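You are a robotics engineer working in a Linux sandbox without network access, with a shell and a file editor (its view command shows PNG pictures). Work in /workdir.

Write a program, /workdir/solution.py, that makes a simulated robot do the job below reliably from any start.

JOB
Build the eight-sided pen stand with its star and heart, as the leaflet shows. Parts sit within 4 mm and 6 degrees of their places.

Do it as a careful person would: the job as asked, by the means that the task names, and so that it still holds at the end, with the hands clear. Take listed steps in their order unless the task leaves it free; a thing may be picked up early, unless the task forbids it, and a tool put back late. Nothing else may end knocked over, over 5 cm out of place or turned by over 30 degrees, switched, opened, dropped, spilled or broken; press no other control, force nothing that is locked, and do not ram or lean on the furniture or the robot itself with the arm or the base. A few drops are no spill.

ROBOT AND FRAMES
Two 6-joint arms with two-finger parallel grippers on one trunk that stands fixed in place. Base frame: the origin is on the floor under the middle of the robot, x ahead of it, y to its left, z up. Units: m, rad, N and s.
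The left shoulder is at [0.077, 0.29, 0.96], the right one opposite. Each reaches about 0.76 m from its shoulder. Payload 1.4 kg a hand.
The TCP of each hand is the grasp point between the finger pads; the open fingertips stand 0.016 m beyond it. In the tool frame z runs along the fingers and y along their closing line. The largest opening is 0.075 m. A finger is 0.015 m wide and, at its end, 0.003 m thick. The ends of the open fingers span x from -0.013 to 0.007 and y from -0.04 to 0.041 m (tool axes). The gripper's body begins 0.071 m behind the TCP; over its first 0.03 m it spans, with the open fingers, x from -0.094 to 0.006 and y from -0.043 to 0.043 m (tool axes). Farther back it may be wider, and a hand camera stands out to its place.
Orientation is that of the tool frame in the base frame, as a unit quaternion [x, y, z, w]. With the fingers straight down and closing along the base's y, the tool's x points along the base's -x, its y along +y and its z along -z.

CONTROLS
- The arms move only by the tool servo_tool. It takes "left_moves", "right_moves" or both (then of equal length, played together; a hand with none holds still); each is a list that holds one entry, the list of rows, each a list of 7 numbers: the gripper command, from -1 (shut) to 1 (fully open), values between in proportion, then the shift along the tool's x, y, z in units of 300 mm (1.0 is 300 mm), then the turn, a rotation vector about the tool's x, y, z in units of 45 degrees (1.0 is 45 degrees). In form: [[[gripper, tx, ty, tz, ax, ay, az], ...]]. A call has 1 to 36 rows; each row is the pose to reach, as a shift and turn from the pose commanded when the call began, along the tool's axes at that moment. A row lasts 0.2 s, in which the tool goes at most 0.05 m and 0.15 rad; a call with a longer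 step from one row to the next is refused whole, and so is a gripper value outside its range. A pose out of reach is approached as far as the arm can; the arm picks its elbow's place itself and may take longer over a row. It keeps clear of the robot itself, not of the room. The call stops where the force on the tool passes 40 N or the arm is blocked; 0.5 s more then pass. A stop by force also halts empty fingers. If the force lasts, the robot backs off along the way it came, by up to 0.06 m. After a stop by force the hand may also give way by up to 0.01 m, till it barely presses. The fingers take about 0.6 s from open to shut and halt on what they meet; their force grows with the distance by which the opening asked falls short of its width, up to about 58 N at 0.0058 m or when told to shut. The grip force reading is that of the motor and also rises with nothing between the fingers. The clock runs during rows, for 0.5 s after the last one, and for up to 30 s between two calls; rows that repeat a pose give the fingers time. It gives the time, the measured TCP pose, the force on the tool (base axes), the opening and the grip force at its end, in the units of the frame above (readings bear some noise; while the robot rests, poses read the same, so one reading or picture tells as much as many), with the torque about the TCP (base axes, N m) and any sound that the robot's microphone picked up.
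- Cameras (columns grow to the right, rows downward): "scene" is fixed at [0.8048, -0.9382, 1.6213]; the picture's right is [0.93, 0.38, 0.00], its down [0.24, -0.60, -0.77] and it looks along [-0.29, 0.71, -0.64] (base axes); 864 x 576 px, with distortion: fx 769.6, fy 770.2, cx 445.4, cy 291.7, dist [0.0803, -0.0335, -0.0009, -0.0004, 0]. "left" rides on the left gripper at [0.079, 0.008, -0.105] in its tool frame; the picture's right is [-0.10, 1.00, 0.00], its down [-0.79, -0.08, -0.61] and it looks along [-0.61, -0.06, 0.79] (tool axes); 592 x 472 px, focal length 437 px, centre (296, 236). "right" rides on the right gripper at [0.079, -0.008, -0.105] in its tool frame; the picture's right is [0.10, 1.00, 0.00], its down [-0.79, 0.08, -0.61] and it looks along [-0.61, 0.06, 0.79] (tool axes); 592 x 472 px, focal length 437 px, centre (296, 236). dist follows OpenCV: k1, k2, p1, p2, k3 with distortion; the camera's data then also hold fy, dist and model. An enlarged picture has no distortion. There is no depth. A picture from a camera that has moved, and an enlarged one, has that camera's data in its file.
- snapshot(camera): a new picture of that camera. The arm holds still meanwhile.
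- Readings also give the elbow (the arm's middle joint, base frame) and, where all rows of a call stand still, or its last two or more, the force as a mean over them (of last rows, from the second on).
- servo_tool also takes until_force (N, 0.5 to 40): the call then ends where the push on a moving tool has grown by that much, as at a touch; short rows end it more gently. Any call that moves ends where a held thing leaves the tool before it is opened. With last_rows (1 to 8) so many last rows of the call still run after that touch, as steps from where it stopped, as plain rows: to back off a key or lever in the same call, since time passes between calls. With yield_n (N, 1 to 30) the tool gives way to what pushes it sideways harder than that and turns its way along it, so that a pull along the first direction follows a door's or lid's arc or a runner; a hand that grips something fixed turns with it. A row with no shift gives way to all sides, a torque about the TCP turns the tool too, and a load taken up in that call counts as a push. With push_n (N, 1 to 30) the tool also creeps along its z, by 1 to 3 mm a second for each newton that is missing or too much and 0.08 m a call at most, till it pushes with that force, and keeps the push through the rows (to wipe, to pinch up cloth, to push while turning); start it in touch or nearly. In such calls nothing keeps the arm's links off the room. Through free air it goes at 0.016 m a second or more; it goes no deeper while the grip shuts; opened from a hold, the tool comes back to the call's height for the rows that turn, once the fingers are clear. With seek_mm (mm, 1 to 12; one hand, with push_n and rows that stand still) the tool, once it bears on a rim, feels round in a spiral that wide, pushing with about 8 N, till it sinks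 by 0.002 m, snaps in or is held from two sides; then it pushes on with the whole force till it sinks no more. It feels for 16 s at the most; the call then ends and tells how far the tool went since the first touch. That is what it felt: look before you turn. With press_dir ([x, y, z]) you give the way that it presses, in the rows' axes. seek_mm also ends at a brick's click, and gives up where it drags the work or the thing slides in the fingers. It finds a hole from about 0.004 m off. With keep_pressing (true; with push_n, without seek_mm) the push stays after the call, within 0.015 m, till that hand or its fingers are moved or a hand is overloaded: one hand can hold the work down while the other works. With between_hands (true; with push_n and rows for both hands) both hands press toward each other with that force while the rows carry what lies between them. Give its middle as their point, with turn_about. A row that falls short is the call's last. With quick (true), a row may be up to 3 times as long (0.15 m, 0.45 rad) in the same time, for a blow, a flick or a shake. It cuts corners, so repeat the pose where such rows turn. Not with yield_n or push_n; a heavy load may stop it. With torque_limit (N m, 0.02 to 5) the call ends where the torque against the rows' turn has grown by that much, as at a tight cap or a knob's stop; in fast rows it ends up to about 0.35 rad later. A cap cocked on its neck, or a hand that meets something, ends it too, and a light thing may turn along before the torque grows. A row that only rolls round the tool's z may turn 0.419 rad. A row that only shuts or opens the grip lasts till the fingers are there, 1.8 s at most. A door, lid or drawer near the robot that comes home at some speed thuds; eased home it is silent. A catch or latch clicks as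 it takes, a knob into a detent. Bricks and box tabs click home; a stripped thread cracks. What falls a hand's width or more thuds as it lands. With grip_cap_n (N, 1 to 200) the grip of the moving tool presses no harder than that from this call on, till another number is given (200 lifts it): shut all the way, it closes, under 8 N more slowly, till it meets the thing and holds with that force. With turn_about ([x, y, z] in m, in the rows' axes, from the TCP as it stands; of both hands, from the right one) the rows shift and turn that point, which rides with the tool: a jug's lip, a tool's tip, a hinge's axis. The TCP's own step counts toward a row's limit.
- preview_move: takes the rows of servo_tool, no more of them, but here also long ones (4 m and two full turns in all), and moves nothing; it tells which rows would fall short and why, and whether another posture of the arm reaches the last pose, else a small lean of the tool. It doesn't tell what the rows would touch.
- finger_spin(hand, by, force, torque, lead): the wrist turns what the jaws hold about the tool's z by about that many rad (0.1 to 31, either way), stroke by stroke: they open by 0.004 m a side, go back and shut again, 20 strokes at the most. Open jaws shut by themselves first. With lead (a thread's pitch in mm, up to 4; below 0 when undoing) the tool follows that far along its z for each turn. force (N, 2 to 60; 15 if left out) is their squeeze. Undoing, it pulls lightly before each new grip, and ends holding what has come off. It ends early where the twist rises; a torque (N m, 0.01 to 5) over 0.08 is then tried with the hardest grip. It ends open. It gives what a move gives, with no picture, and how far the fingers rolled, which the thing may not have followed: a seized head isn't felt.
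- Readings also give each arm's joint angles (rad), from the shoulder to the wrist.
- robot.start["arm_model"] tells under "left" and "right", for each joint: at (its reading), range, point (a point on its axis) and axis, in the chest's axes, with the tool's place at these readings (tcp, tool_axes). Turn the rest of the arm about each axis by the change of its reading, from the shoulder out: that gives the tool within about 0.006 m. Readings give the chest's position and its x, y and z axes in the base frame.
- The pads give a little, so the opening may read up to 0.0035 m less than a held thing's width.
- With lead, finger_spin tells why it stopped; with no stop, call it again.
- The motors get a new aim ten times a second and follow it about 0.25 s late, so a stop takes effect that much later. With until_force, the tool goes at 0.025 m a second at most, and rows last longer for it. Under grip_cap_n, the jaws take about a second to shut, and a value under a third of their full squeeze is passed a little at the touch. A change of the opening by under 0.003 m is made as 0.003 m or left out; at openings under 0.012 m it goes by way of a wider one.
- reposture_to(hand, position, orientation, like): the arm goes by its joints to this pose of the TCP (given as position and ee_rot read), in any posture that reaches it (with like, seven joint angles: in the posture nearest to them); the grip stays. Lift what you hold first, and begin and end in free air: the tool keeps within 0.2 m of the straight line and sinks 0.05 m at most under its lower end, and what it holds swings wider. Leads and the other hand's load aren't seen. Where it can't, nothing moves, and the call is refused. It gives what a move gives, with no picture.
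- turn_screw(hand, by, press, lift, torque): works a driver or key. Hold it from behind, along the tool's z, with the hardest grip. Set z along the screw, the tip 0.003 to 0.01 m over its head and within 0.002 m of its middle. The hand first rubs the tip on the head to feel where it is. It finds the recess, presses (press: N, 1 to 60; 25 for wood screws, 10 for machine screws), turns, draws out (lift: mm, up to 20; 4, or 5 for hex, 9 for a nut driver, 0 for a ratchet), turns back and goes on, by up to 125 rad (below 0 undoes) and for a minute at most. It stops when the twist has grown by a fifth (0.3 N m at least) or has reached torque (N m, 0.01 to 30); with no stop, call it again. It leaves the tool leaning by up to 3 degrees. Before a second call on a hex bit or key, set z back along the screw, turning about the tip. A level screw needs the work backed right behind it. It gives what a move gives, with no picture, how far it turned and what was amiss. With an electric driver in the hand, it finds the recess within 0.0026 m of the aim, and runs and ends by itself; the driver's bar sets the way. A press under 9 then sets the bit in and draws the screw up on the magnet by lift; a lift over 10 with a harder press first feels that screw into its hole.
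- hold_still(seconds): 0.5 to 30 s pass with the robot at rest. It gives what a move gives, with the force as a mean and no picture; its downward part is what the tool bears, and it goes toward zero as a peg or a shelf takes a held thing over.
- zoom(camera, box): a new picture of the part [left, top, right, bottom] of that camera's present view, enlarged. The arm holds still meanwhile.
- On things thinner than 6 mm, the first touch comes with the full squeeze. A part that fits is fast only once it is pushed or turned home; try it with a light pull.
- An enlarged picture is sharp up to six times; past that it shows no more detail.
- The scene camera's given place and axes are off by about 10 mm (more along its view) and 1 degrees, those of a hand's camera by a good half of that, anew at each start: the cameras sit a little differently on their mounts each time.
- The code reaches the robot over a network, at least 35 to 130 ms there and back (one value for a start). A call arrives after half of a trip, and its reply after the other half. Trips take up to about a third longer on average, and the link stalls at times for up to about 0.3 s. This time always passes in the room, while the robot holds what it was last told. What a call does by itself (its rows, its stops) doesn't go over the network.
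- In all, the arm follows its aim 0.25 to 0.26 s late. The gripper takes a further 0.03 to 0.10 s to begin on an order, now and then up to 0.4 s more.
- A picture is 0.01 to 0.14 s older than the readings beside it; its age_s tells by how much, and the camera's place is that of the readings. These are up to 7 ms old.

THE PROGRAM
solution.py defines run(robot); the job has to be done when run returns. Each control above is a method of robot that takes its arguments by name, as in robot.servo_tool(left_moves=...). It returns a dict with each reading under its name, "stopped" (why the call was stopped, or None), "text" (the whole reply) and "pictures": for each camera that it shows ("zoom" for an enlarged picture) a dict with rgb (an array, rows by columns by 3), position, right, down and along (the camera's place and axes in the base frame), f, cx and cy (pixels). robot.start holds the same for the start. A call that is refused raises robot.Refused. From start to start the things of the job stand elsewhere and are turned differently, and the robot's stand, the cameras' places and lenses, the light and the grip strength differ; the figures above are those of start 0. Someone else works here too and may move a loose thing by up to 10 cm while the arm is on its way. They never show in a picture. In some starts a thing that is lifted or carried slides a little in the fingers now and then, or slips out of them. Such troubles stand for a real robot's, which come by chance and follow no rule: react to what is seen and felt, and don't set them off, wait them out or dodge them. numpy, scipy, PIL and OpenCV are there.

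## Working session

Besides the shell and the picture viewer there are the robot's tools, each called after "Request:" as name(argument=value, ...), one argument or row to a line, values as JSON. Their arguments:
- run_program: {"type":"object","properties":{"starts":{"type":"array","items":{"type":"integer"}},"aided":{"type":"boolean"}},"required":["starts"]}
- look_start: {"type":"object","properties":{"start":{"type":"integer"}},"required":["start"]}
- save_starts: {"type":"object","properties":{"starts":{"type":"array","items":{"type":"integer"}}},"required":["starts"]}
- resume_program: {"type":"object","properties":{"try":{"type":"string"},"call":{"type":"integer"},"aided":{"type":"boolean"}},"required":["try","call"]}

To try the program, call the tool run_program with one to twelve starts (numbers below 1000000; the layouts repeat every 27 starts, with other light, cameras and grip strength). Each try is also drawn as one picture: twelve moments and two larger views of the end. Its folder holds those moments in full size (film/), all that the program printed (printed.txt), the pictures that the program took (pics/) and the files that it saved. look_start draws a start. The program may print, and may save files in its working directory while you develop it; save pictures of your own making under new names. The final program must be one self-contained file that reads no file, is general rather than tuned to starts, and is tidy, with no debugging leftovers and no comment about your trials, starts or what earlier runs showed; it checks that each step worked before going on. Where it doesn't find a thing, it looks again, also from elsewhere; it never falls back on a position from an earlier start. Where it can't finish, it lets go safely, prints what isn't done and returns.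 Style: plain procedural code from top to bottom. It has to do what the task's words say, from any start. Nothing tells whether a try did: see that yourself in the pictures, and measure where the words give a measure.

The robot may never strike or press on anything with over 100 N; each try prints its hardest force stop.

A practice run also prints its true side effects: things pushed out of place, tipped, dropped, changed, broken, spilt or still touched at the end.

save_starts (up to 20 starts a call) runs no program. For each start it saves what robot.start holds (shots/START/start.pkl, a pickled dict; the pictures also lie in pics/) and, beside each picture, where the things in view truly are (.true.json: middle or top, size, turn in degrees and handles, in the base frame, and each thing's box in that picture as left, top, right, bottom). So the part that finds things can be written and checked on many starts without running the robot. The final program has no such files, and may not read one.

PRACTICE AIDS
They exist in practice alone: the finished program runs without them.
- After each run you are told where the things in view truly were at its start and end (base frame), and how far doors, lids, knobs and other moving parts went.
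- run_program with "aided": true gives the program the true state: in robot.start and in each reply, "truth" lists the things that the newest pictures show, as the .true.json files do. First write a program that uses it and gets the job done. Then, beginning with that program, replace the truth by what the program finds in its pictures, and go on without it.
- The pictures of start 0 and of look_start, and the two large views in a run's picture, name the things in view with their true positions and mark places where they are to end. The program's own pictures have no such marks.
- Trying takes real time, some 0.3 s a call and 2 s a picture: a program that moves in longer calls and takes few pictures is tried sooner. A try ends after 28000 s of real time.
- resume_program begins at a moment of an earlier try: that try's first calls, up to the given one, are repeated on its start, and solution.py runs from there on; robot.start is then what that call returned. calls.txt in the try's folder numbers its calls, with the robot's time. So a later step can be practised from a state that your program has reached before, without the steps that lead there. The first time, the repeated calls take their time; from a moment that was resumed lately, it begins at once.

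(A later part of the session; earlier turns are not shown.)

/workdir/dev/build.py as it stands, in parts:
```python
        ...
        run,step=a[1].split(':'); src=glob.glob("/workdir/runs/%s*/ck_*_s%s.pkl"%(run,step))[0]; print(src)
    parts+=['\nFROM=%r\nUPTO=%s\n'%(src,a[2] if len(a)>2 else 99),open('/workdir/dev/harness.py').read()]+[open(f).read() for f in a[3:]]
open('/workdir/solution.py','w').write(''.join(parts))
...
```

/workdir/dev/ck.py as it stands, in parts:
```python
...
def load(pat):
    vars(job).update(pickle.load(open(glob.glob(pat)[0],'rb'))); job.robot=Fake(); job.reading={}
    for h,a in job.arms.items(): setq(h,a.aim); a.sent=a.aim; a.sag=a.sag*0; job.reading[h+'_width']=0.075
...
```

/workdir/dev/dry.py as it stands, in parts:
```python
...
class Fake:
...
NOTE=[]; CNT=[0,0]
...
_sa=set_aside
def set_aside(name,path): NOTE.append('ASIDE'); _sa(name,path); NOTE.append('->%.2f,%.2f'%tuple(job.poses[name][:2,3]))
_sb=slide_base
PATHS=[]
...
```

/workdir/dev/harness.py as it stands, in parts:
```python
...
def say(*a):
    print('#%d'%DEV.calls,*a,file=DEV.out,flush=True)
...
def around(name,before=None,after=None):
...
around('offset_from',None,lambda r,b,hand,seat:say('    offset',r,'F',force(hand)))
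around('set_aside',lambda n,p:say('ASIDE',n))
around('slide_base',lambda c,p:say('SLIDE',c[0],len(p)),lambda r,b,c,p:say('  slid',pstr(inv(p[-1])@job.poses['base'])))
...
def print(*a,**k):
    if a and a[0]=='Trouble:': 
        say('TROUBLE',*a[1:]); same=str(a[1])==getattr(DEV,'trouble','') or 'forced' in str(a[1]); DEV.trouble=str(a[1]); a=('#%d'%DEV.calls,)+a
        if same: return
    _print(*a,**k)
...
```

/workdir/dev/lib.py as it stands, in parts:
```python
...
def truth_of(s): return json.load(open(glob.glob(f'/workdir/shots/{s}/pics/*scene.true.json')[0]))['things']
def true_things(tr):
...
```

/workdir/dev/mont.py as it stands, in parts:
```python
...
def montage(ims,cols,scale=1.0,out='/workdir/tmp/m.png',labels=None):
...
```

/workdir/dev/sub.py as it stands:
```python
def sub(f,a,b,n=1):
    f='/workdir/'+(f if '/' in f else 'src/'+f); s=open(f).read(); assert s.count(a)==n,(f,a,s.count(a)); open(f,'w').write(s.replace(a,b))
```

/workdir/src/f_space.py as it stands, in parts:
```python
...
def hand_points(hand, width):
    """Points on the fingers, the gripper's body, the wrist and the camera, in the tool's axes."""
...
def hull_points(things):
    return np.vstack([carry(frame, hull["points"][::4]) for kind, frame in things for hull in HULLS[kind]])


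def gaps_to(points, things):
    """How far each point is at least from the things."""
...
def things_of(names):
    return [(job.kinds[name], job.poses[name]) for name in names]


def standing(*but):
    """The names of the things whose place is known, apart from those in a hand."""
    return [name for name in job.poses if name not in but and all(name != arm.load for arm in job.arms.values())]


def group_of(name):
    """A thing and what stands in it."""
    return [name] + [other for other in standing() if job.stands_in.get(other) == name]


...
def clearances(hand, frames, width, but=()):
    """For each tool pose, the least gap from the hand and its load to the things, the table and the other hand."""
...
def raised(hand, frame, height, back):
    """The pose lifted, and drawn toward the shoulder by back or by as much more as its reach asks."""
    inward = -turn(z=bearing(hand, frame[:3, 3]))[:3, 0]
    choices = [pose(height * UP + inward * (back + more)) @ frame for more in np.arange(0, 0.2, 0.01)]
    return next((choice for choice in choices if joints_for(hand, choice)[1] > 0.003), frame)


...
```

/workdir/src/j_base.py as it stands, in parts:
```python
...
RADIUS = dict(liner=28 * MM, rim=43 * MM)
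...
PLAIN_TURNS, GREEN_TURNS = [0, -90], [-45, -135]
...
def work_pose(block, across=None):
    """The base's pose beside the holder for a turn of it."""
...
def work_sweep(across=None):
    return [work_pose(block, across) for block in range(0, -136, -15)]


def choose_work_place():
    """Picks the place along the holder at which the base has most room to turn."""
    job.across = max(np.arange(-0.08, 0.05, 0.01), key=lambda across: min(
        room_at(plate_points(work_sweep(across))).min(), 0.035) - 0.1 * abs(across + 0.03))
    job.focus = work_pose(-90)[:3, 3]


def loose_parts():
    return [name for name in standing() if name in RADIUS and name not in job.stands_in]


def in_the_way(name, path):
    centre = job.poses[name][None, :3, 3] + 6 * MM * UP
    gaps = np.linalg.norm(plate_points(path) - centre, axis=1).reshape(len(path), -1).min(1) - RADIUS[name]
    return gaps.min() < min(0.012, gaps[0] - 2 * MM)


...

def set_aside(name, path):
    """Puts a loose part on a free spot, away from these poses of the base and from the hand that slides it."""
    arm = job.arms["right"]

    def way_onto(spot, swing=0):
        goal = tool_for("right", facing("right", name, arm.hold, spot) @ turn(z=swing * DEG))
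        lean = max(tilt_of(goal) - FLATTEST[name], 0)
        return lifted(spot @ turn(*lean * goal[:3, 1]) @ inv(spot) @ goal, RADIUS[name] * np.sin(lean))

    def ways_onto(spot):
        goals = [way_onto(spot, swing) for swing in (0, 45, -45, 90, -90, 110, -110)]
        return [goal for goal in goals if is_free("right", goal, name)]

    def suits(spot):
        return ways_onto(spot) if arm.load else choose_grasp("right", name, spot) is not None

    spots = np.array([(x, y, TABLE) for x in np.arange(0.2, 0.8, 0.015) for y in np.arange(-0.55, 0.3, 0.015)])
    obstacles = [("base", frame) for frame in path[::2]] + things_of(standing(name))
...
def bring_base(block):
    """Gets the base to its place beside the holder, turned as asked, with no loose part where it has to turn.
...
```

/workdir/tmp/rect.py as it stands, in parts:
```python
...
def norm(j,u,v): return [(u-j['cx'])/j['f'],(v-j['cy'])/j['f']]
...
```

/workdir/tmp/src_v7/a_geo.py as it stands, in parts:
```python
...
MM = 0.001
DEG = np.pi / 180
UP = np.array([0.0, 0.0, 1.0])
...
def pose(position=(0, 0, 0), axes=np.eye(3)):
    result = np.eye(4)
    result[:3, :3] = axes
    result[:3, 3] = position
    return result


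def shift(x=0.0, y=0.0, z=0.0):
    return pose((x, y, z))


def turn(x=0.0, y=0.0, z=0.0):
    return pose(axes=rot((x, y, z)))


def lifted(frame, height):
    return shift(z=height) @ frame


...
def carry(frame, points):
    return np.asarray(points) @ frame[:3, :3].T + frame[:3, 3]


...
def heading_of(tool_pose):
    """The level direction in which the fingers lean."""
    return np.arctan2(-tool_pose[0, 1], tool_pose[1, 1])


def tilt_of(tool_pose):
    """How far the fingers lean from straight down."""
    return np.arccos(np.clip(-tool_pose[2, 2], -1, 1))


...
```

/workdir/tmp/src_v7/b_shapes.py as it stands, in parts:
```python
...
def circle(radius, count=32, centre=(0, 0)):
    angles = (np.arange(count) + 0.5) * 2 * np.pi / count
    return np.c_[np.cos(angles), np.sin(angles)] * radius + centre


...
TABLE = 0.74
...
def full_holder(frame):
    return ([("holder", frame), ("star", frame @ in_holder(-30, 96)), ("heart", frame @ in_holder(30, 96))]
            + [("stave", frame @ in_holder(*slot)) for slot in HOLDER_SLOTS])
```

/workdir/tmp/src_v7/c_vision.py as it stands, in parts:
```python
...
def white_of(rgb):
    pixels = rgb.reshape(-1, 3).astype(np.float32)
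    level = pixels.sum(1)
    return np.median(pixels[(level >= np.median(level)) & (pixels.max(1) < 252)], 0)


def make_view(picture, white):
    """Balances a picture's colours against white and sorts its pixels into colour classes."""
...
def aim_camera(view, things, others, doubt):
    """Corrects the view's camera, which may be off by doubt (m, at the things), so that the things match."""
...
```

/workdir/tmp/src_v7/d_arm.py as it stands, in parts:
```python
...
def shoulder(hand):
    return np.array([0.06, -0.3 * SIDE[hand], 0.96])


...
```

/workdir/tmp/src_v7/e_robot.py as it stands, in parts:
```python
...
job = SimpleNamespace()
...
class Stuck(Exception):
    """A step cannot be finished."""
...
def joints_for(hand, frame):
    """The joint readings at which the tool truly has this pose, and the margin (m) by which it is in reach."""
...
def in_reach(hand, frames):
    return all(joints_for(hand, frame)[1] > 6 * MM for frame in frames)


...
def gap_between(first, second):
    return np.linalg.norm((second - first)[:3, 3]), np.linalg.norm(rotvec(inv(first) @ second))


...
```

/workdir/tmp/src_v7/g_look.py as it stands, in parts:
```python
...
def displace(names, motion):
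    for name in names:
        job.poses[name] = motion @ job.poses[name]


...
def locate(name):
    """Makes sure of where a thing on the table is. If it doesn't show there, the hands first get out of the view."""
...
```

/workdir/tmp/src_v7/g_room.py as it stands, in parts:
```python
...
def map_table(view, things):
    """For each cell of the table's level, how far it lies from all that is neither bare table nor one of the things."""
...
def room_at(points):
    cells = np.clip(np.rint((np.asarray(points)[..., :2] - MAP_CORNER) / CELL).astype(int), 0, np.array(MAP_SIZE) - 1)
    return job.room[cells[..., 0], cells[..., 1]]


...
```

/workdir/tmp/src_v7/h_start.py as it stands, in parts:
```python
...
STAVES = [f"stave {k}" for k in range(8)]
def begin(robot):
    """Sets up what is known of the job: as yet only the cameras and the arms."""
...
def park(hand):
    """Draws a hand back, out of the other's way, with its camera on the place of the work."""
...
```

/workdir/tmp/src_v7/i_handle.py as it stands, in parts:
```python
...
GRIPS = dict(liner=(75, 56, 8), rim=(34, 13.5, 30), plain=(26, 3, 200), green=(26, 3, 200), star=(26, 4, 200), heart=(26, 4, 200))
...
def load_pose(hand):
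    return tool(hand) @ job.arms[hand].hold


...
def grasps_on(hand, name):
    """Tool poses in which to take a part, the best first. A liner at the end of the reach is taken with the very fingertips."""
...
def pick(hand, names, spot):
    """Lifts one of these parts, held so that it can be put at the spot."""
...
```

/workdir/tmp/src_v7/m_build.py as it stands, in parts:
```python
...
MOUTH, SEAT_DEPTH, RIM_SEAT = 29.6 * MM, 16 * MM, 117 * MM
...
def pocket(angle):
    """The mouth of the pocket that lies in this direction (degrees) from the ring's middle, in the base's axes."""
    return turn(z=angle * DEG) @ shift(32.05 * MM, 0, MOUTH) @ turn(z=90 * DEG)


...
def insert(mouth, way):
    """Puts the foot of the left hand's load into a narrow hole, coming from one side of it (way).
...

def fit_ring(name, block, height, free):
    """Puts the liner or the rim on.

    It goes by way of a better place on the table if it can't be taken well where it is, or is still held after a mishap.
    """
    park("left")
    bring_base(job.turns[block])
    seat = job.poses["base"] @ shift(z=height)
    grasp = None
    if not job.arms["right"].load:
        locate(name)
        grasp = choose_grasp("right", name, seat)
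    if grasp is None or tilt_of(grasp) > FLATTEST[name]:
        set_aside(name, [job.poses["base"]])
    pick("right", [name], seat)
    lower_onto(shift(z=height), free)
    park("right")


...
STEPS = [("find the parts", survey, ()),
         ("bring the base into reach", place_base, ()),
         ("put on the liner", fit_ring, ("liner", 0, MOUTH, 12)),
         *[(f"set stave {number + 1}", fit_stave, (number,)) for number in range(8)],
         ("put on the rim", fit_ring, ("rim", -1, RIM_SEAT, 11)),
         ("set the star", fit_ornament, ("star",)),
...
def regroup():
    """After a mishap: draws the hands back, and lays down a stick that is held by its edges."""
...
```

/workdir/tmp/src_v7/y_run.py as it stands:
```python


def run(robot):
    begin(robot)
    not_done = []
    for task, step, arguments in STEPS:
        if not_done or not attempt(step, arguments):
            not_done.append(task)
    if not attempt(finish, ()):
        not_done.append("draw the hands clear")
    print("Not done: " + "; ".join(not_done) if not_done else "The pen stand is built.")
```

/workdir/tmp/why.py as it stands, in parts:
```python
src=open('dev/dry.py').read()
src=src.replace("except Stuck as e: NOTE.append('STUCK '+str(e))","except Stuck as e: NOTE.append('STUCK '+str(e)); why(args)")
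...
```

```bash
cd /workdir && python3 - <<'EOF'
s=open('dev/dry.py').read()
head=s[:s.index('ims=[]')]
body='''
import copy
def setup(s):
    NOTE.clear(); PATHS.clear(); CNT[:]=[0,0]
    tr=truth_of(s); TT=true_things(tr); T=dict(TT); H=T['holder']
    st=pickle.load(open(f'shots/{s}/start.pkl','rb')); pic=st['pictures']['scene']
    r=Fake(); r.start=st; begin(r); job.reading=dict(job.reading); job.reading.pop('pictures',None)
    for f in sorted(glob.glob('runs/0[3-6]*/ck_*_s1.pkl'),reverse=True):
        if int(f.split('/')[1].split('start')[1])%27==s%27:
            ck=pickle.load(open(f,'rb'))
            d=np.mean([T[n][:3,3]-ck['poses'][n][:3,3] for n in ('base','liner','rim')],0)
            for h,a in ck['arms'].items(): job.arms[h].errors[:6]=a.errors[:6]; job.arms[h].errors[12:]=a.errors[12:]; job.arms[h].errors[12:14]+=d[:2]
            break
    v=make_view(pic,white_of(pic['rgb'])); aim_camera(v,TT,[],0.05); aim_camera(v,TT,[],0.01); job.room=map_table(v,TT)
    names=['holder','star','heart']+STAVES
    for n,(k,F) in zip(names,full_holder(H)):
        job.poses[n]=F; job.kinds[n]=k if k!='stave' else min((t for t in TT if t[0] in('plain','green')),key=lambda t:np.linalg.norm(t[1][:3,3]-F[:3,3]))[0]
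    job.stands_in={n:'holder' for n in names[1:]}
    for n in('liner','base','rim'): job.kinds[n]=n; job.poses[n]=T[n]
    choose_work_place(); park('right'); park('left')
def save_state(): return copy.deepcopy({k:v for k,v in vars(job).items() if k!='robot'})
def load_state(d): vars(job).update(copy.deepcopy(d))
'''
open('dev/drylib.py','w').write(head+body)
EOF
cat > tmp/k373.py <<'EOF'
exec(open('dev/drylib.py').read())
setup(373)
job.poses['base']=pose((0.596,-0.059,TABLE))@turn(z=149*DEG)@shift(0.026,0,0)
job.poses['liner']=pose((0.773,-0.147,TABLE)); job.poses['rim']=pose((0.601,-0.22,TABLE))@turn(z=46*DEG)
print(job.arms['right'].errors)
for g in grasps_on('right','liner'):
    P=[g,lifted(g,0.03)]
    print('t%.0f h%.0f slack %.0f'%(tilt_of(g)/DEG,heading_of(g)/DEG,min(joints_for('right',f)[1] for f in P)/MM),'gap all %.0f'%(clearances('right',P,0.075,['liner']).min()/MM),'no rim %.0f'%(clearances('right',P,0.075,['liner','rim']).min()/MM),'no base %.0f'%(clearances('right',P,0.075,['liner','base']).min()/MM))
try:
    for aim,step,args in STEPS[1:3]: step(*args); NOTE.append('|')
except Stuck as e: NOTE.append('STUCK '+str(e))
print(NOTE)
EOF
python3 tmp/k373.py
```

```text
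[-0.0022 -0.0082 -0.0121 -0.0613  0.0017  0.0543  0.      0.      0.      0.      0.      0.     -0.0196 -0.0015 -0.0064  0.0009 -0.0012 -0.0003]
t45 h12 slack -69 gap all 42 no rim 42 no base 42
t45 h32 slack -78 gap all 42 no rim 42 no base 42
t45 h-8 slack -77 gap all 38 no rim 38 no base 42
t45 h52 slack -104 gap all 42 no rim 42 no base 42
t45 h-28 slack -103 gap all 28 no rim 28 no base 42
t50 h12 slack -50 gap all 37 no rim 42 no base 37
t50 h32 slack -60 gap all 37 no rim 43 no base 37
t50 h-8 slack -60 gap all 26 no rim 26 no base 37
t50 h52 slack -89 gap all 43 no rim 43 no base 43
t50 h-28 slack -89 gap all 26 no rim 26 no base 43
t55 h12 slack -33 gap all 25 no rim 35 no base 25
t55 h32 slack -44 gap all 25 no rim 43 no base 25
t55 h-8 slack -43 gap all 14 no rim 14 no base 33
t55 h52 slack -75 gap all 43 no rim 43 no base 43
t55 h-28 slack -74 gap all 14 no rim 14 no base 43
t60 h12 slack -18 gap all 12 no rim 30 no base 12
t60 h32 slack -29 gap all 12 no rim 30 no base 12
t60 h-8 slack -29 gap all 3 no rim 3 no base 30
t60 h52 slack -62 gap all 30 no rim 30 no base 30
t60 h-28 slack -61 gap all 2 no rim 2 no base 30
t65 h12 slack -10 gap all -1 no rim 17 no base -1
t65 h32 slack -16 gap all -1 no rim 17 no base -1
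t65 h-8 slack -15 gap all 0 no rim 0 no base 17
t65 h52 slack -50 gap all 17 no rim 17 no base 17
t65 h-28 slack -49 gap all -8 no rim -8 no base 17
t70 h12 slack 7 gap all -5 no rim 4 no base -5
t70 h32 slack -10 gap all -4 no rim 4 no base -4
t70 h-8 slack -10 gap all -6 no rim -6 no base 4
t70 h52 slack -39 gap all 4 no rim 4 no base 4
t70 h-28 slack -39 gap all -11 no rim -11 no base 4
['|', 'ASIDE', 'STUCK there is no place in reach for the liner']
```

```bash
cd /workdir && timeout 300 python3 tmp/moved.py 2>&1 | tail -40; sed -n '/^def plan_stroke/,/^def slide_base/p' src/j_base.py | head -5; for s in $(ls shots); do echo -n "$((s%27)) "; done | tr ' ' '\n' | sort -n | uniq -c | tr '\n' ';'
```

```text
base now 468 was 617 moved 169 start 140 [ 518. -189.]
base now 482 was 665 moved 183 start 52 [ 500. -117.]
base now 514 was 659 moved 152 start 96 [ 555. -164.]
base now 524 was 613 moved 93 start 56 [523. -37.]
base now 525 was 579 moved 55 start 143 [531. -93.]
base now 537 was 578 moved 61 start 43 [532. -83.]
base now 545 was 626 moved 82 start 37 [502. -16.]
base now 568 was 505 moved 74 start 141 [ 610. -152.]
base now 606 was 537 moved 72 start 51 [608. -34.]
base now 629 was 617 moved 65 start 269 [ 669. -119.]
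base now 682 was 658 moved 86 start 76 [687. -80.]
holder now 527 was 502 moved 36 start 82 [420.  92.]
liner now 430 was 434 moved 32 start 17 [410. -67.]
liner now 459 was 470 moved 81 start 172 [452. -58.]
liner now 537 was 479 moved 100 start 95 [ 601. -185.]
liner now 625 was 513 moved 180 start 414 [ 661. -160.]
liner now 629 was 583 moved 91 start 168 [582.  -2.]
liner now 632 was 693 moved 62 start 153 [ 675. -210.]
liner now 667 was 435 moved 267 start 152 [ 710. -173.]
liner now 678 was 607 moved 77 start 19 [ 741. -293.]
rim now 459 was 469 moved 71 start 242 [ 508. -197.]
rim now 510 was 511 moved 60 start 15 [534. -72.]
rim now 637 was 572 moved 66 start 55 [ 701. -248.]
def plan_stroke(path):
    """The grasp with which the right hand gets the base farthest along the path, and how many poses that is."""
    best, best_merit = (None, 0), 0
    for choice in base_grasps():
        name, grasp, _, wide, _ = choice
      2 0;      2 1;      9 2;      9 3;      2 4;      2 5;      2 6;      2 7;      2 8;      2 9;      2 10;      2 11;      2 12;      2 13;      2 14;      1 15;      1 16;      1 17;      1 18;      1 19;      7 20;      1 21;      3 22;      1 23;      1 24;      1 25;      1 26;
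```

```bash
cd /workdir && sed -n '/^def seat_load/,/^def lower_onto/p' src/m_build.py | head -50; cat > dev/monte.py <<'EOF'
# monte.py N seed starts... : planner under random moves and drops of the loose things
exec(open('dev/drylib.py').read())
import builtins,os
N,SEED=int(sys.argv[1]),int(sys.argv[2])
EV=SimpleNamespace(left=[],log=[],count=0,rng=None)
def spot_ok(name,F):
    if name=='base':
        P=carry(F,np.array([(x,y,6) for x in np.linspace(-104,52,9) for y in np.linspace(-52,52,7)])*MM)
        return room_at(P).min()>0.005 and gaps_to(P,things_of(standing(*group_of('base')))).min()>0.008
    c=F[None,:3,3]
    return room_at(c)[0]>RADIUS[name]+0.003 and gaps_to(c+6*MM*UP,things_of(standing(name)))[0]>RADIUS[name]+0.004
_p=pinch
def pinch(hand,name,grasp,wide,width,force):
    if name in('base','liner','rim') and EV.kind=='move':
        EV.count+=1
        if EV.count==EV.when:
            for _ in range(50):
                a,d=EV.rng.uniform(0,2*np.pi),EV.rng.uniform(0.05,0.1); M=shift(d*np.cos(a),d*np.sin(a),0)
                if spot_ok(name,M@job.poses[name]): break
            else: M=np.eye(4)
            travel(hand,raised(hand,grasp,0.045,0)); job.misses.append(grasp)
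            displace(group_of(name),M); EV.log.append((name,reach_of(name))); raise Stuck('moved')
    _p(hand,name,grasp,wide,width,force)
def reach_of(name): return round(np.hypot(*(job.poses[name][:3,3]-shoulder('right')-job.arms['right'].errors[12:15])[:2])*1000)
_t=travel
def travel(hand,goal,pace=0.04):
    a=job.arms[hand]
    if a.load in RADIUS and EV.kind=='drop':
        EV.count+=1
        if EV.count==EV.when:
            name=a.load; p0=load_pose(hand)[:3,3]; p1=(goal@a.hold)[:3,3]
            for _ in range(50):
                p=p0+EV.rng.uniform()*(p1-p0)+EV.rng.normal(0,0.025,3); F=pose((*p[:2],TABLE))@turn(z=EV.rng.uniform(0,6.28))
                if spot_ok(name,F):
                    job.poses[name]=F; a.load=None; job.reading[hand+'_width']=0.0; EV.log.append((name,reach_of(name))); raise Stuck('dropped')
    _t(hand,goal,pace)
def quick_stave(number):
    block, outward = job.turns[number // 2], (1, -1)[number % 2]
    kind = "plain" if block in PLAIN_TURNS else "green"; mouth = pocket(90 * outward - block - 180)
    bring_base(block)
    name=[n for n in STAVES if job.kinds[n]==kind and n not in job.fitted][0]
    job.poses[name]=job.poses['base']@lifted(mouth,-SEAT_DEPTH); job.stands_in[name]='base'; job.fitted.append(name) if isinstance(job.fitted,list) else job.fitted.add(name)
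def go():
    for k,(aim,step,args) in list(enumerate(STEPS))[1:12]:
        step=quick_stave if step is fit_stave else step; last=None
        for number in range(8):
            try:
                if number: regroup()
                step(*args); break
            except Stuck as e:
                if str(e)==last and last not in('moved','dropped') and 'get to its place' not in last: return k,str(e)
                last=str(e)
        else: return k,last
    return None
if __name__=='__main__':
  for s in map(int,sys.argv[3:]):
    setup(s); S0=save_state(); counts={}
    for kind in('move','drop'):
        load_state(S0); EV.kind,EV.when,EV.count=kind,-1,0; r=go(); counts[kind]=EV.count
    if r: print(s,'NOMINAL',r)
    for n in range(N):
        load_state(S0); NOTE.clear(); t0=time.time(); EV.rng=np.random.default_rng([SEED,s,n]); EV.kind='move' if n%4 else 'drop'
        EV.when,EV.count,EV.log=EV.rng.integers(1,counts[EV.kind]+1),0,[]
        r=go()
        print(s,n,EV.kind,EV.log,'OK' if r is None else 'FAIL %d %s'%r,'aside',NOTE.count('ASIDE'),'%.0fs'%(time.time()-t0),flush=True)
        if r: pickle.dump(save_state(),open('tmp/mc/f_%d_%d_%d.pkl'%(SEED,s,n),'wb'))
EOF
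mkdir -p tmp/mc; OMP_NUM_THREADS=1 timeout 300 python3 dev/monte.py 6 1 373
```

```text
def seat_load(hand, seat, width):
    """Lets go of the load in its seat and makes sure that it stays there. Gives False if it is not in the seat yet.

    An ornament or a rim that sags to one side as the fingers open is taken and straightened again.
    The fingers first follow an ornament that leans along them, so that they get the same hold on it as before.
    """
    arm = job.arms[hand]
    name, hold = arm.load, arm.hold
    for again in (True, True, False):
        if not centre_load(hand, seat):
            return False
        if name not in (*SLOTS, "rim") or not again:
            break
        grip(hand, width)
        place = target(hand, seat)
        seen, far = slouch(name, place)
        if far < 2 * MM:
            break
        if name in SLOTS and seen is not None and abs(rotvec(inv(place) @ seen)[1]) > 1.5 * DEG:
            leaning = place @ turn(y=rotvec(inv(place) @ seen)[1])
            nudge(hand, leaning @ inv(hold))
            arm.hold = inv(tool(hand)) @ leaning
        grip(hand, 0, GRIPS[name][2])
        measure_load(hand, 8 * MM)
    job.stands_in[name] = "base"
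    let_go(hand, width, target(hand, seat))
    seen, far = slouch(name, job.poses[name])
    if seen is None:
        raise Stuck(f"the {job.kinds[name]} part is lost")
    if far > 3.9 * MM:
        job.poses[name] = seen
        raise Stuck(f"the {job.kinds[name]} part sits crooked")
    job.fitted.add(name)
    return True


def stave_outside(rim):
    """Whether one of the staves looks more like standing outside the rim than inside it."""
    views = stand_views(["scene", "left"], points_of([("rim", rim)]), 2 * MM, things_of(standing("base")) + [("rim", rim)])
    top = np.array([(x, 0, z) for x in range(-6, 7, 2) for z in range(100, 111, 2)]) * MM
    inside = [(("plain", "green")[k % 2], job.poses["base"] @ lifted(pocket(45 * k), -SEAT_DEPTH)) for k in range(8)]
    for kind, frame in inside:
        leaning = frame @ turn(x=5 * DEG)
        others = [("rim", rim)] + things_of(["liner"]) + [stave for stave in inside if stave[1] is not frame]
        points = np.r_[carry(frame, top), carry(leaning, top)]
        if sum(gain(view, points, [(kind, leaning)] + others, [(kind, frame)] + others) for view in views) > 0.29:
            return True
    return False


373 0 drop [('rim', 533)] OK aside 2 6s
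373 1 move [('base', 569)] OK aside 1 5s
373 2 move [('rim', 630)] OK aside 1 5s
373 3 move [('liner', 726)] FAIL 2 there is no place in reach for the liner aside 3 10s
373 4 drop [('liner', 641)] OK aside 1 5s
373 5 move [('base', 576)] OK aside 1 5s
```

```bash
cd /workdir && export OMP_NUM_THREADS=1; python3 dev/monte.py 16 1 $(seq 0 13) > tmp/mcA1.txt 2>&1 & python3 dev/monte.py 16 1 $(seq 14 19) 344 345 346 373 401 402 403 404 > tmp/mcA2.txt 2>&1; wait; cat tmp/mcA?.txt | grep -c OK; cat tmp/mcA?.txt | grep -v " OK "
```

```text
Still running in the background as job /tmp/bash_jobs.1000/c6952ce27ddf (pid 25276).
```

```bash
cd /workdir && sleep 120; cat tmp/mcA?.txt | grep -c OK; cat tmp/mcA?.txt | grep -v " OK "; ls /tmp/bash_jobs.1000/c6952ce27ddf
```

```text
433
2 3 move [('rim', 727)] FAIL 11 there is no place in reach for the rim aside 2 20s
7 5 move [('liner', 783)] FAIL 2 there is no place in reach for the liner aside 2 17s
7 7 move [('liner', 777)] FAIL 2 there is no place in reach for the liner aside 2 17s
7 13 move [('liner', 795)] FAIL 2 there is no place in reach for the liner aside 2 17s
9 6 move [('rim', 784)] FAIL 11 there is no place in reach for the rim aside 3 13s
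9 9 move [('rim', 745)] FAIL 11 there is no place in reach for the rim aside 3 12s
9 11 move [('rim', 724)] FAIL 11 there is no place in reach for the rim aside 3 13s
345 3 move [('base', 582)] FAIL 11 there is no place in reach for the rim aside 3 22s
345 15 move [('liner', 769)] FAIL 2 there is no place in reach for the liner aside 2 12s
346 2 move [('liner', 748)] FAIL 2 there is no place in reach for the liner aside 3 9s
346 3 move [('liner', 755)] FAIL 2 there is no place in reach for the liner aside 3 9s
346 6 move [('liner', 759)] FAIL 2 there is no place in reach for the liner aside 3 9s
346 9 move [('liner', 757)] FAIL 2 there is no place in reach for the liner aside 3 9s
373 3 move [('liner', 726)] FAIL 2 there is no place in reach for the liner aside 3 10s
403 1 move [('base', 733)] FAIL 1 the base does not get to its place aside 50 41s
pid
rc
stderr
stdout
waiter
```

```bash
cd /workdir && cat > dev/mcshow.py <<'EOF'
exec(open('dev/drylib.py').read())
job.robot=Fake(); ims=[]
for f in sys.argv[1:]:
    load_state(pickle.load(open(f,'rb')))
    X,Y=np.meshgrid(np.arange(0.28,0.95,0.002),np.arange(0.3,-0.5,-0.002)); R=room_at(np.stack([X,Y],-1))
    im=np.where(R[...,None]>0,235,140).astype(np.uint8).repeat(3,2).copy()
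    px=lambda p:((np.asarray(p)[...,:2]-(0.28,0.3))/(0.002,-0.002)).astype(np.int32)
    for n in job.poses:
        col=dict(base=(0,140,200),holder=(30,60,120),liner=(160,100,255),rim=(200,0,200)).get(n,(0,150,0))
        cv2.polylines(im,[cv2.convexHull(px(hull_points(things_of([n]))))],True,col,2)
    sh=shoulder('right')+job.arms['right'].errors[12:15]
    for r in(0.69,0.72,0.767): cv2.circle(im,tuple(map(int,px(sh))),int(r/0.002),(180,180,180),1)
    out=[]
    for n in loose_parts():
        cv2.line(im,tuple(map(int,px(sh))),tuple(map(int,px(job.poses[n][:3,3]))),(0,0,0),1)
        def free(but):
            return any(min(joints_for('right',x)[1] for x in (g,lifted(g,0.03)))>0.006 and clearances('right',[g,lifted(g,0.03)],GRIPS[n][0]*MM,[n]+but).min()>0.002 for g in grasps_on('right',n))
        out.append((n,dict(now=free([]),no_other=free(['rim','liner'] if 'liner' in loose_parts() else []),no_base=free(group_of('base')),none=free(list(job.poses)))))
    print(f.split('f_')[1],[(n,[k for k,v in d.items() if v]) for n,d in out]); ims.append(im)
montage(ims,5,1,labels=[f.split('f_')[1][:-4] for f in sys.argv[1:]])
EOF
python3 dev/mcshow.py tmp/mc/f_1_*.pkl
```

```text
1_2_3.pkl [('rim', [])]
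1_345_15.pkl [('liner', []), ('rim', ['now', 'no_other', 'no_base', 'none'])]
1_345_3.pkl [('rim', ['no_base', 'none'])]
1_346_2.pkl [('liner', ['no_other', 'none']), ('rim', ['now', 'no_other', 'no_base', 'none'])]
1_346_3.pkl [('liner', ['no_other', 'none']), ('rim', ['now', 'no_other', 'no_base', 'none'])]
1_346_6.pkl [('liner', ['no_other', 'none']), ('rim', ['now', 'no_other', 'no_base', 'none'])]
1_346_9.pkl [('liner', ['no_other', 'none']), ('rim', ['now', 'no_other', 'no_base', 'none'])]
1_373_3.pkl [('liner', ['no_other', 'none']), ('rim', ['now', 'no_other', 'no_base', 'none'])]
1_403_1.pkl [('liner', ['now', 'no_other', 'no_base', 'none']), ('rim', ['now', 'no_other', 'no_base', 'none'])]
1_7_13.pkl [('liner', []), ('rim', ['now', 'no_other', 'no_base', 'none'])]
1_7_5.pkl [('liner', []), ('rim', ['now', 'no_other', 'no_base', 'none'])]
1_7_7.pkl [('liner', []), ('rim', ['now', 'no_other', 'no_base', 'none'])]
1_9_11.pkl [('rim', [])]
1_9_6.pkl [('rim', [])]
1_9_9.pkl [('rim', [])]
```

View /workdir/tmp/m.png

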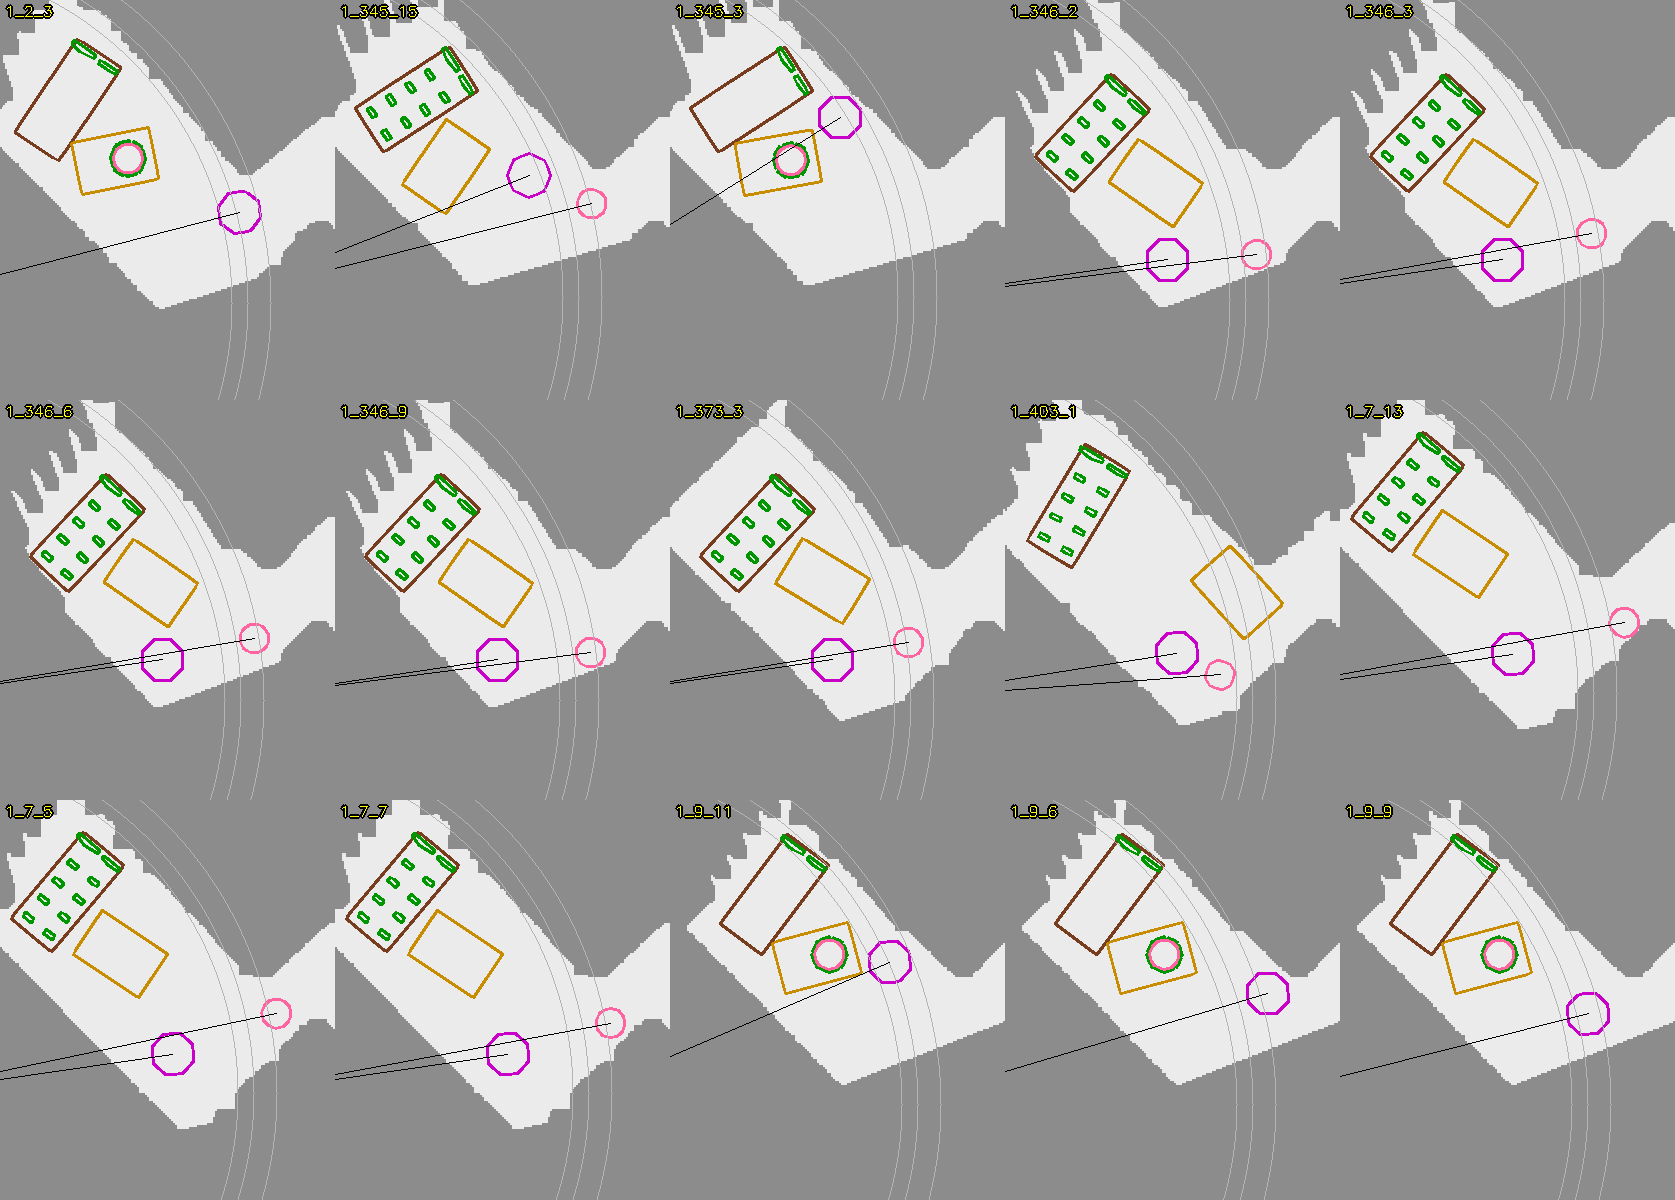

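```bash
cd /workdir && cp -r src tmp/src_v8 && python3 - <<'EOF'
import sys; sys.path.insert(0,'dev')
from sub import sub
sub('j_base.py','''def set_aside(name, path):
    """Puts a loose part on a free spot, away from these poses of the base and from the hand that slides it."""
    arm = job.arms["right"]
''','''def approaches(name, obstacles):
    """The right hand's points in each grasp on a loose part that is in reach and clear of these things."""
    own = hand_points("right", GRIPS[name][0] * MM)
    hands = [carry(grasp, own) for grasp in grasps_on("right", name) if in_reach("right", [grasp, lifted(grasp, 0.03)])]
    return [points for points in hands if gaps_to(points, obstacles).min() > 2 * MM]


def make_way(name):
    """Sets the other loose part aside if it lies where the right hand has to be to take this one."""
    hands = approaches(name, things_of(standing(*loose_parts())))
    if hands and not approaches(name, things_of(standing(name))):
        set_aside("rim" if name == "liner" else "liner", [job.poses["base"]], hands[0])


def set_aside(name, path, keep_clear=None):
    """Puts a loose part on a free spot, away from these poses of the base, the hand that slides it and any points to keep clear."""
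    arm = job.arms["right"]
    if not arm.load and keep_clear is None:
        make_way(name)
''')
sub('j_base.py','''    def suits(spot):
        return ways_onto''','''    def suits(spot):
        if keep_clear is not None and gaps_to(keep_clear, [(name, spot)]).min() < 8 * MM:
            return False
        return ways_onto''')
sub('m_build.py' if 'def fit_ring' in open('src/m_build.py').read() else 'y_run.py','''        set_aside(name, [job.poses["base"]])
    pick("right", [name], seat)
''','''        set_aside(name, [job.poses["base"]])
    if name == "liner":
        keep_rim_in_reach()
    pick("right", [name], seat)
''')
sub('m_build.py' if 'def fit_ring' in open('src/m_build.py').read() else 'y_run.py','''def fit_ring(name''','''def keep_rim_in_reach():
    """Moves the rim, while the hand can still reach over the base, if it lies behind where the stand will rise."""
    base = work_pose(job.turns[-1])
    stand = [("base", base)] + [("stave", base @ lifted(pocket(45 * k), -SEAT_DEPTH)) for k in range(8)]
    if not in_the_way("rim", [job.poses["base"]] + work_sweep()) and not approaches("rim", stand):
        locate("rim")
        set_aside("rim", work_sweep())


def fit_ring(name''')
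EOF
python3 tmp/k373.py | tail -1
cat > dev/mcredo.py <<'EOF'
# re-run given monte cases: seed_start_n
import sys; cases=sys.argv[1:]; sys.argv=['x','0','0']
src=open('dev/monte.py').read(); exec(src[:src.index("if __name__")])
for c in cases:
    SEED,s,n=map(int,c.split('_')); setup(s); S0=save_state(); counts={}
    kind='move' if n%4 else 'drop'; EV.kind,EV.when,EV.count=kind,-1,0; go(); cnt=EV.count
    load_state(S0); NOTE.clear(); EV.rng=np.random.default_rng([SEED,s,n]); EV.when,EV.count,EV.log=EV.rng.integers(1,cnt+1),0,[]
    r=go(); print(c,EV.log,r,' '.join(x for x in NOTE if not x.startswith('s')),flush=True)
    pickle.dump(save_state(),open('tmp/mc/f_9%s.pkl'%c,'wb'))
EOF
OMP_NUM_THREADS=1 python3 dev/mcredo.py 1_345_3 1_346_2 1_346_3 1_346_6 1_346_9 1_373_3
```

```text
t70 h-28 slack -39 gap all -11 no rim -11 no base 4
1_345_3 [('base', 582)] (11, 'there is no place in reach for the rim') ASIDE rim:50/-3(c5) ->0.62,0.07 base:35/-15 line:65/0 ASIDE ASIDETraceback (most recent call last):
  File "/workdir/tmp/k373.py", line 10, in <module>
    for aim,step,args in STEPS[1:3]: step(*args); NOTE.append('|')
                                     ~~~~^^^^^^^
  File "/workdir/src/m_build.py", line 212, in fit_ring
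    set_aside(name, [job.poses["base"]])
    ~~~~~~~~~^^^^^^^^^^^^^^^^^^^^^^^^^^^
  File "<string>", line 43, in set_aside
  File "/workdir/src/j_base.py", line 95, in set_aside
    make_way(name)
    ~~~~~~~~^^^^^^
  File "/workdir/src/j_base.py", line 88, in make_way
    set_aside("rim" if name == "liner" else "liner", [job.poses["base"]], hands[0])
    ~~~~~~~~~^^^^^^^^^^^^^^^^^^^^^^^^^^^^^^^^^^^^^^^^^^^^^^^^^^^^^^^^^^^^^^^^^^^^^^
TypeError: set_aside() takes 2 positional arguments but 3 were given
Traceback (most recent call last):
  File "/workdir/dev/mcredo.py", line 8, in <module>
    r=go(); print(c,EV.log,r,' '.join(x for x in NOTE if not x.startswith('s')),flush=True)
  File "<string>", line 49, in go
  File "/workdir/src/m_build.py", line 212, in fit_ring
    set_aside(name, [job.poses["base"]])
    ~~~~~~~~~^^^^^^^^^^^^^^^^^^^^^^^^^^^
  File "<string>", line 43, in set_aside
  File "/workdir/src/j_base.py", line 95, in set_aside
    make_way(name)
    ~~~~~~~~^^^^^^
  File "/workdir/src/j_base.py", line 88, in make_way
    set_aside("rim" if name == "liner" else "liner", [job.poses["base"]], hands[0])
    ~~~~~~~~~^^^^^^^^^^^^^^^^^^^^^^^^^^^^^^^^^^^^^^^^^^^^^^^^^^^^^^^^^^^^^^^^^^^^^^
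TypeError: set_aside() takes 2 positional arguments but 3 were given
```

```bash
cd /workdir && python3 - <<'EOF'
import sys; sys.path.insert(0,'dev')
from sub import sub
for f in('dev/dry.py','dev/drylib.py'):
    sub(f,"def set_aside(name,path): NOTE.append('ASIDE'); _sa(name,path);","def set_aside(name,path,*a): NOTE.append('ASIDE'); _sa(name,path,*a);")
sub('dev/harness.py',"around('set_aside',lambda n,p:say('ASIDE',n))","around('set_aside',lambda n,p,*a:say('ASIDE',n))")
sub('m_build.py','''    base = work_pose(job.turns[-1])
    stand = [("base", base)] + [("stave", base @ lifted(pocket(45 * k), -SEAT_DEPTH)) for k in range(8)]
    if not in_the_way("rim", [job.poses["base"]] + work_sweep()) and not approaches("rim", stand):
        locate("rim")
        set_aside("rim", work_sweep())
''','''    staves = [("stave", work_pose(job.turns[-1]) @ lifted(pocket(45 * k), -SEAT_DEPTH)) for k in range(8)]
    if approaches("rim", []) and not approaches("rim", staves):
        locate("rim")
        set_aside("rim", work_sweep())
''')
EOF
python3 tmp/k373.py | tail -1
OMP_NUM_THREADS=1 python3 dev/mcredo.py 1_345_3 1_346_2 1_346_3 1_346_6 1_346_9 1_373_3;  python3 dev/mcshow.py tmp/mc/f_91_*.pkl
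```

```text
['|', 'ASIDE', 'ASIDE', 'rim:45/-11', '->0.64,-0.25', '[liner t70 s7 g4]', '[liner t70 s7 g4]', 'line:70/0(c10)', '->0.70,-0.17', 'line:50/0', '|']
1_345_3 [('base', 582)] (11, 'there is no place in reach for the rim') ASIDE rim:50/-3(c5) ->0.62,0.07 base:35/-15 line:65/0 ASIDE ASIDE
1_346_2 [('liner', 748)] None ASIDE rim:45/12 ->0.61,-0.22 base:50/45 ASIDE ASIDE rim:45/-12 ->0.68,-0.19 [liner t70 s7 g4] [liner t70 s7 g4] line:70/0(c13) ->0.61,-0.25 line:45/0 rim:45/-13
1_346_3 [('liner', 755)] None ASIDE rim:45/12 ->0.61,-0.22 base:50/45 ASIDE ASIDE rim:45/-12 ->0.55,-0.19 [liner t70 s7 g4] [liner t70 s7 g4] line:70/0 ->0.68,-0.22 line:45/0 ASIDE rim:45/-17 ->0.61,-0.22 rim:45/-12
1_346_6 [('liner', 759)] None ASIDE rim:45/12 ->0.61,-0.22 base:50/45 ASIDE ASIDE rim:45/-5 ->0.70,-0.19 [liner t70 s7 g4] [liner t70 s7 g4] line:70/0 ->0.62,-0.25 line:45/0 rim:45/-7
1_346_9 [('liner', 757)] None ASIDE rim:45/12 ->0.61,-0.22 base:50/45 ASIDE ASIDE rim:45/-12 ->0.68,-0.19 [liner t70 s7 g4] [liner t70 s7 g4] line:70/0(c12) ->0.61,-0.25 line:45/0 rim:45/-13
1_373_3 [('liner', 726)] None ASIDE rim:45/12 ->0.61,-0.22 base:50/45 ASIDE ASIDE rim:45/-12 ->0.67,-0.25 line:70/0(c6) ->0.71,-0.16 line:55/0 rim:45/-8
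91_345_3.pkl [('rim', ['no_base', 'none'])]
91_346_2.pkl []
91_346_3.pkl []
91_346_6.pkl []
91_346_9.pkl []
91_373_3.pkl []
```

View /workdir/tmp/m.png

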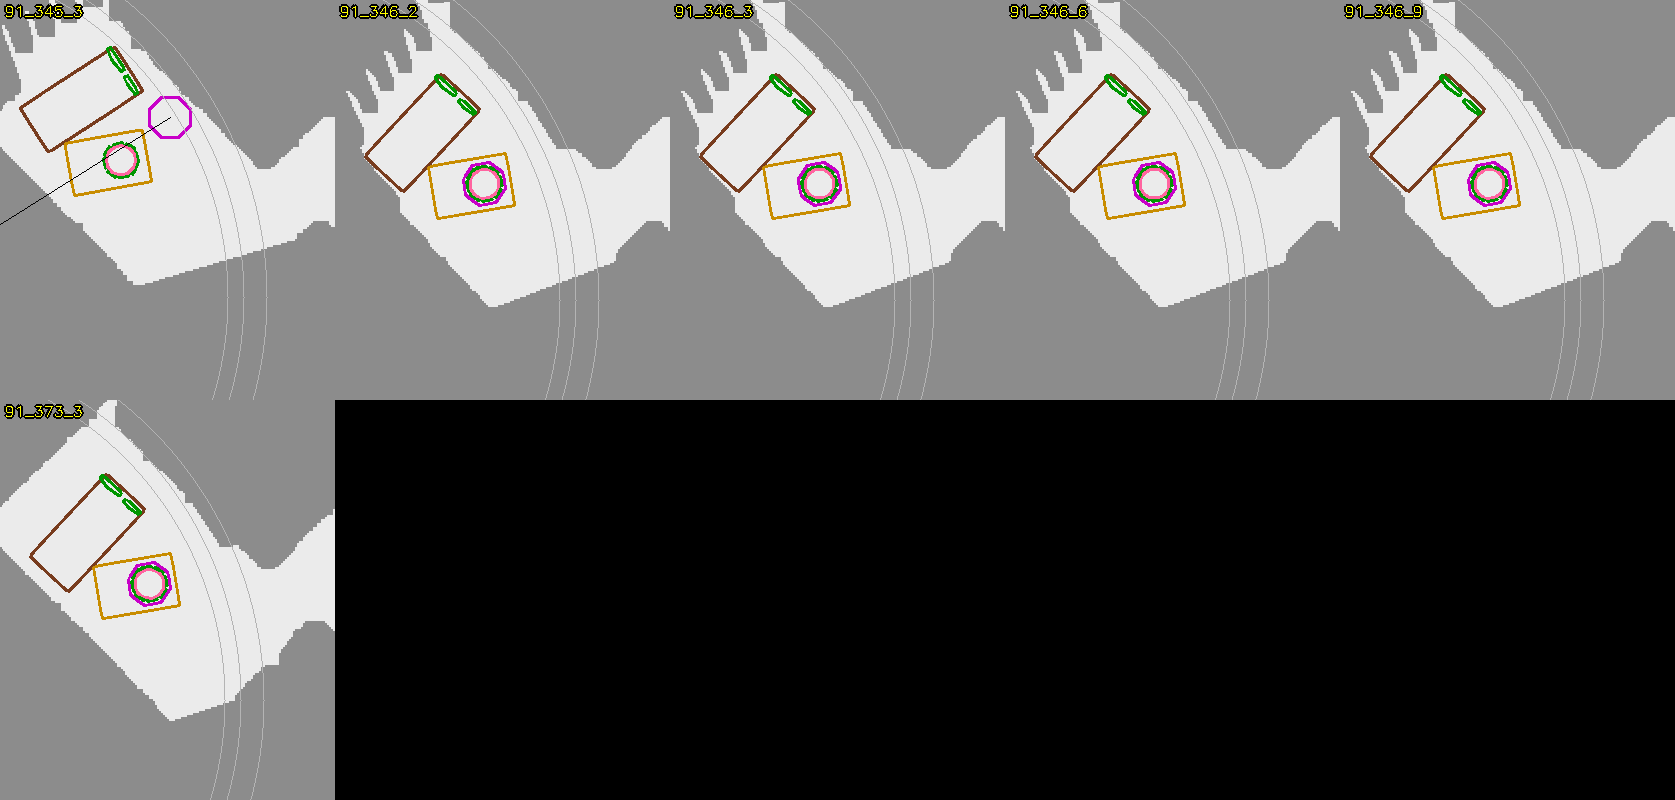

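```bash
cd /workdir && cat > tmp/k345.py <<'EOF'
exec(open('dev/drylib.py').read())
job.robot=Fake(); load_state(pickle.load(open('tmp/mc/f_91_345_3.pkl','rb')))
own=hand_points('right',0.034); B=work_pose(-135); print(gap_between(B,job.poses['base']))
staves = [("stave", B @ lifted(pocket(45 * k), -SEAT_DEPTH)) for k in range(8)]
for g in grasps_on('right','rim'):
    if in_reach('right',[g,lifted(g,0.03)]):
        f=lambda T,h=0:round(gaps_to(carry(lifted(g,h),own),T).min()/MM)
        print(round(tilt_of(g)/DEG),round(heading_of(g)/DEG),'staves',f(staves),f(staves,0.03),'base',f([('base',B)]),'liner',f(things_of(['liner'])),'holder',f(things_of(['holder','star','heart'])))
EOF
python3 tmp/k345.py
```

```text
(np.float64(1.6711069443220838e-16), np.float64(5.857896888615734e-18))
45 45 staves -2 -2 base -8 liner -14 holder 6
50 45 staves -1 -1 base -11 liner -9 holder 7
50 45 staves 9 9 base 1 liner 15 holder 70
50 0 staves 4 4 base 3 liner -3 holder 11
55 45 staves -2 -1 base -14 liner -8 holder 7
55 45 staves -1 9 base -5 liner 10 holder 72
55 0 staves -1 -1 base -5 liner -7 holder 11
55 45 staves -1 -1 base -14 liner -7 holder 9
55 45 staves -1 10 base -5 liner 9 holder 73
55 0 staves -1 -1 base -5 liner -12 holder 8
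55 65 staves -1 0 base -13 liner -6 holder 14
55 20 staves 20 22 base 1 liner 31 holder 2
55 20 staves -1 -1 base -5 liner -11 holder 42
55 25 staves 3 3 base -7 liner 9 holder 2
55 25 staves 0 0 base -14 liner -27 holder 54
55 70 staves -2 -2 base 7 liner -7 holder 28
```

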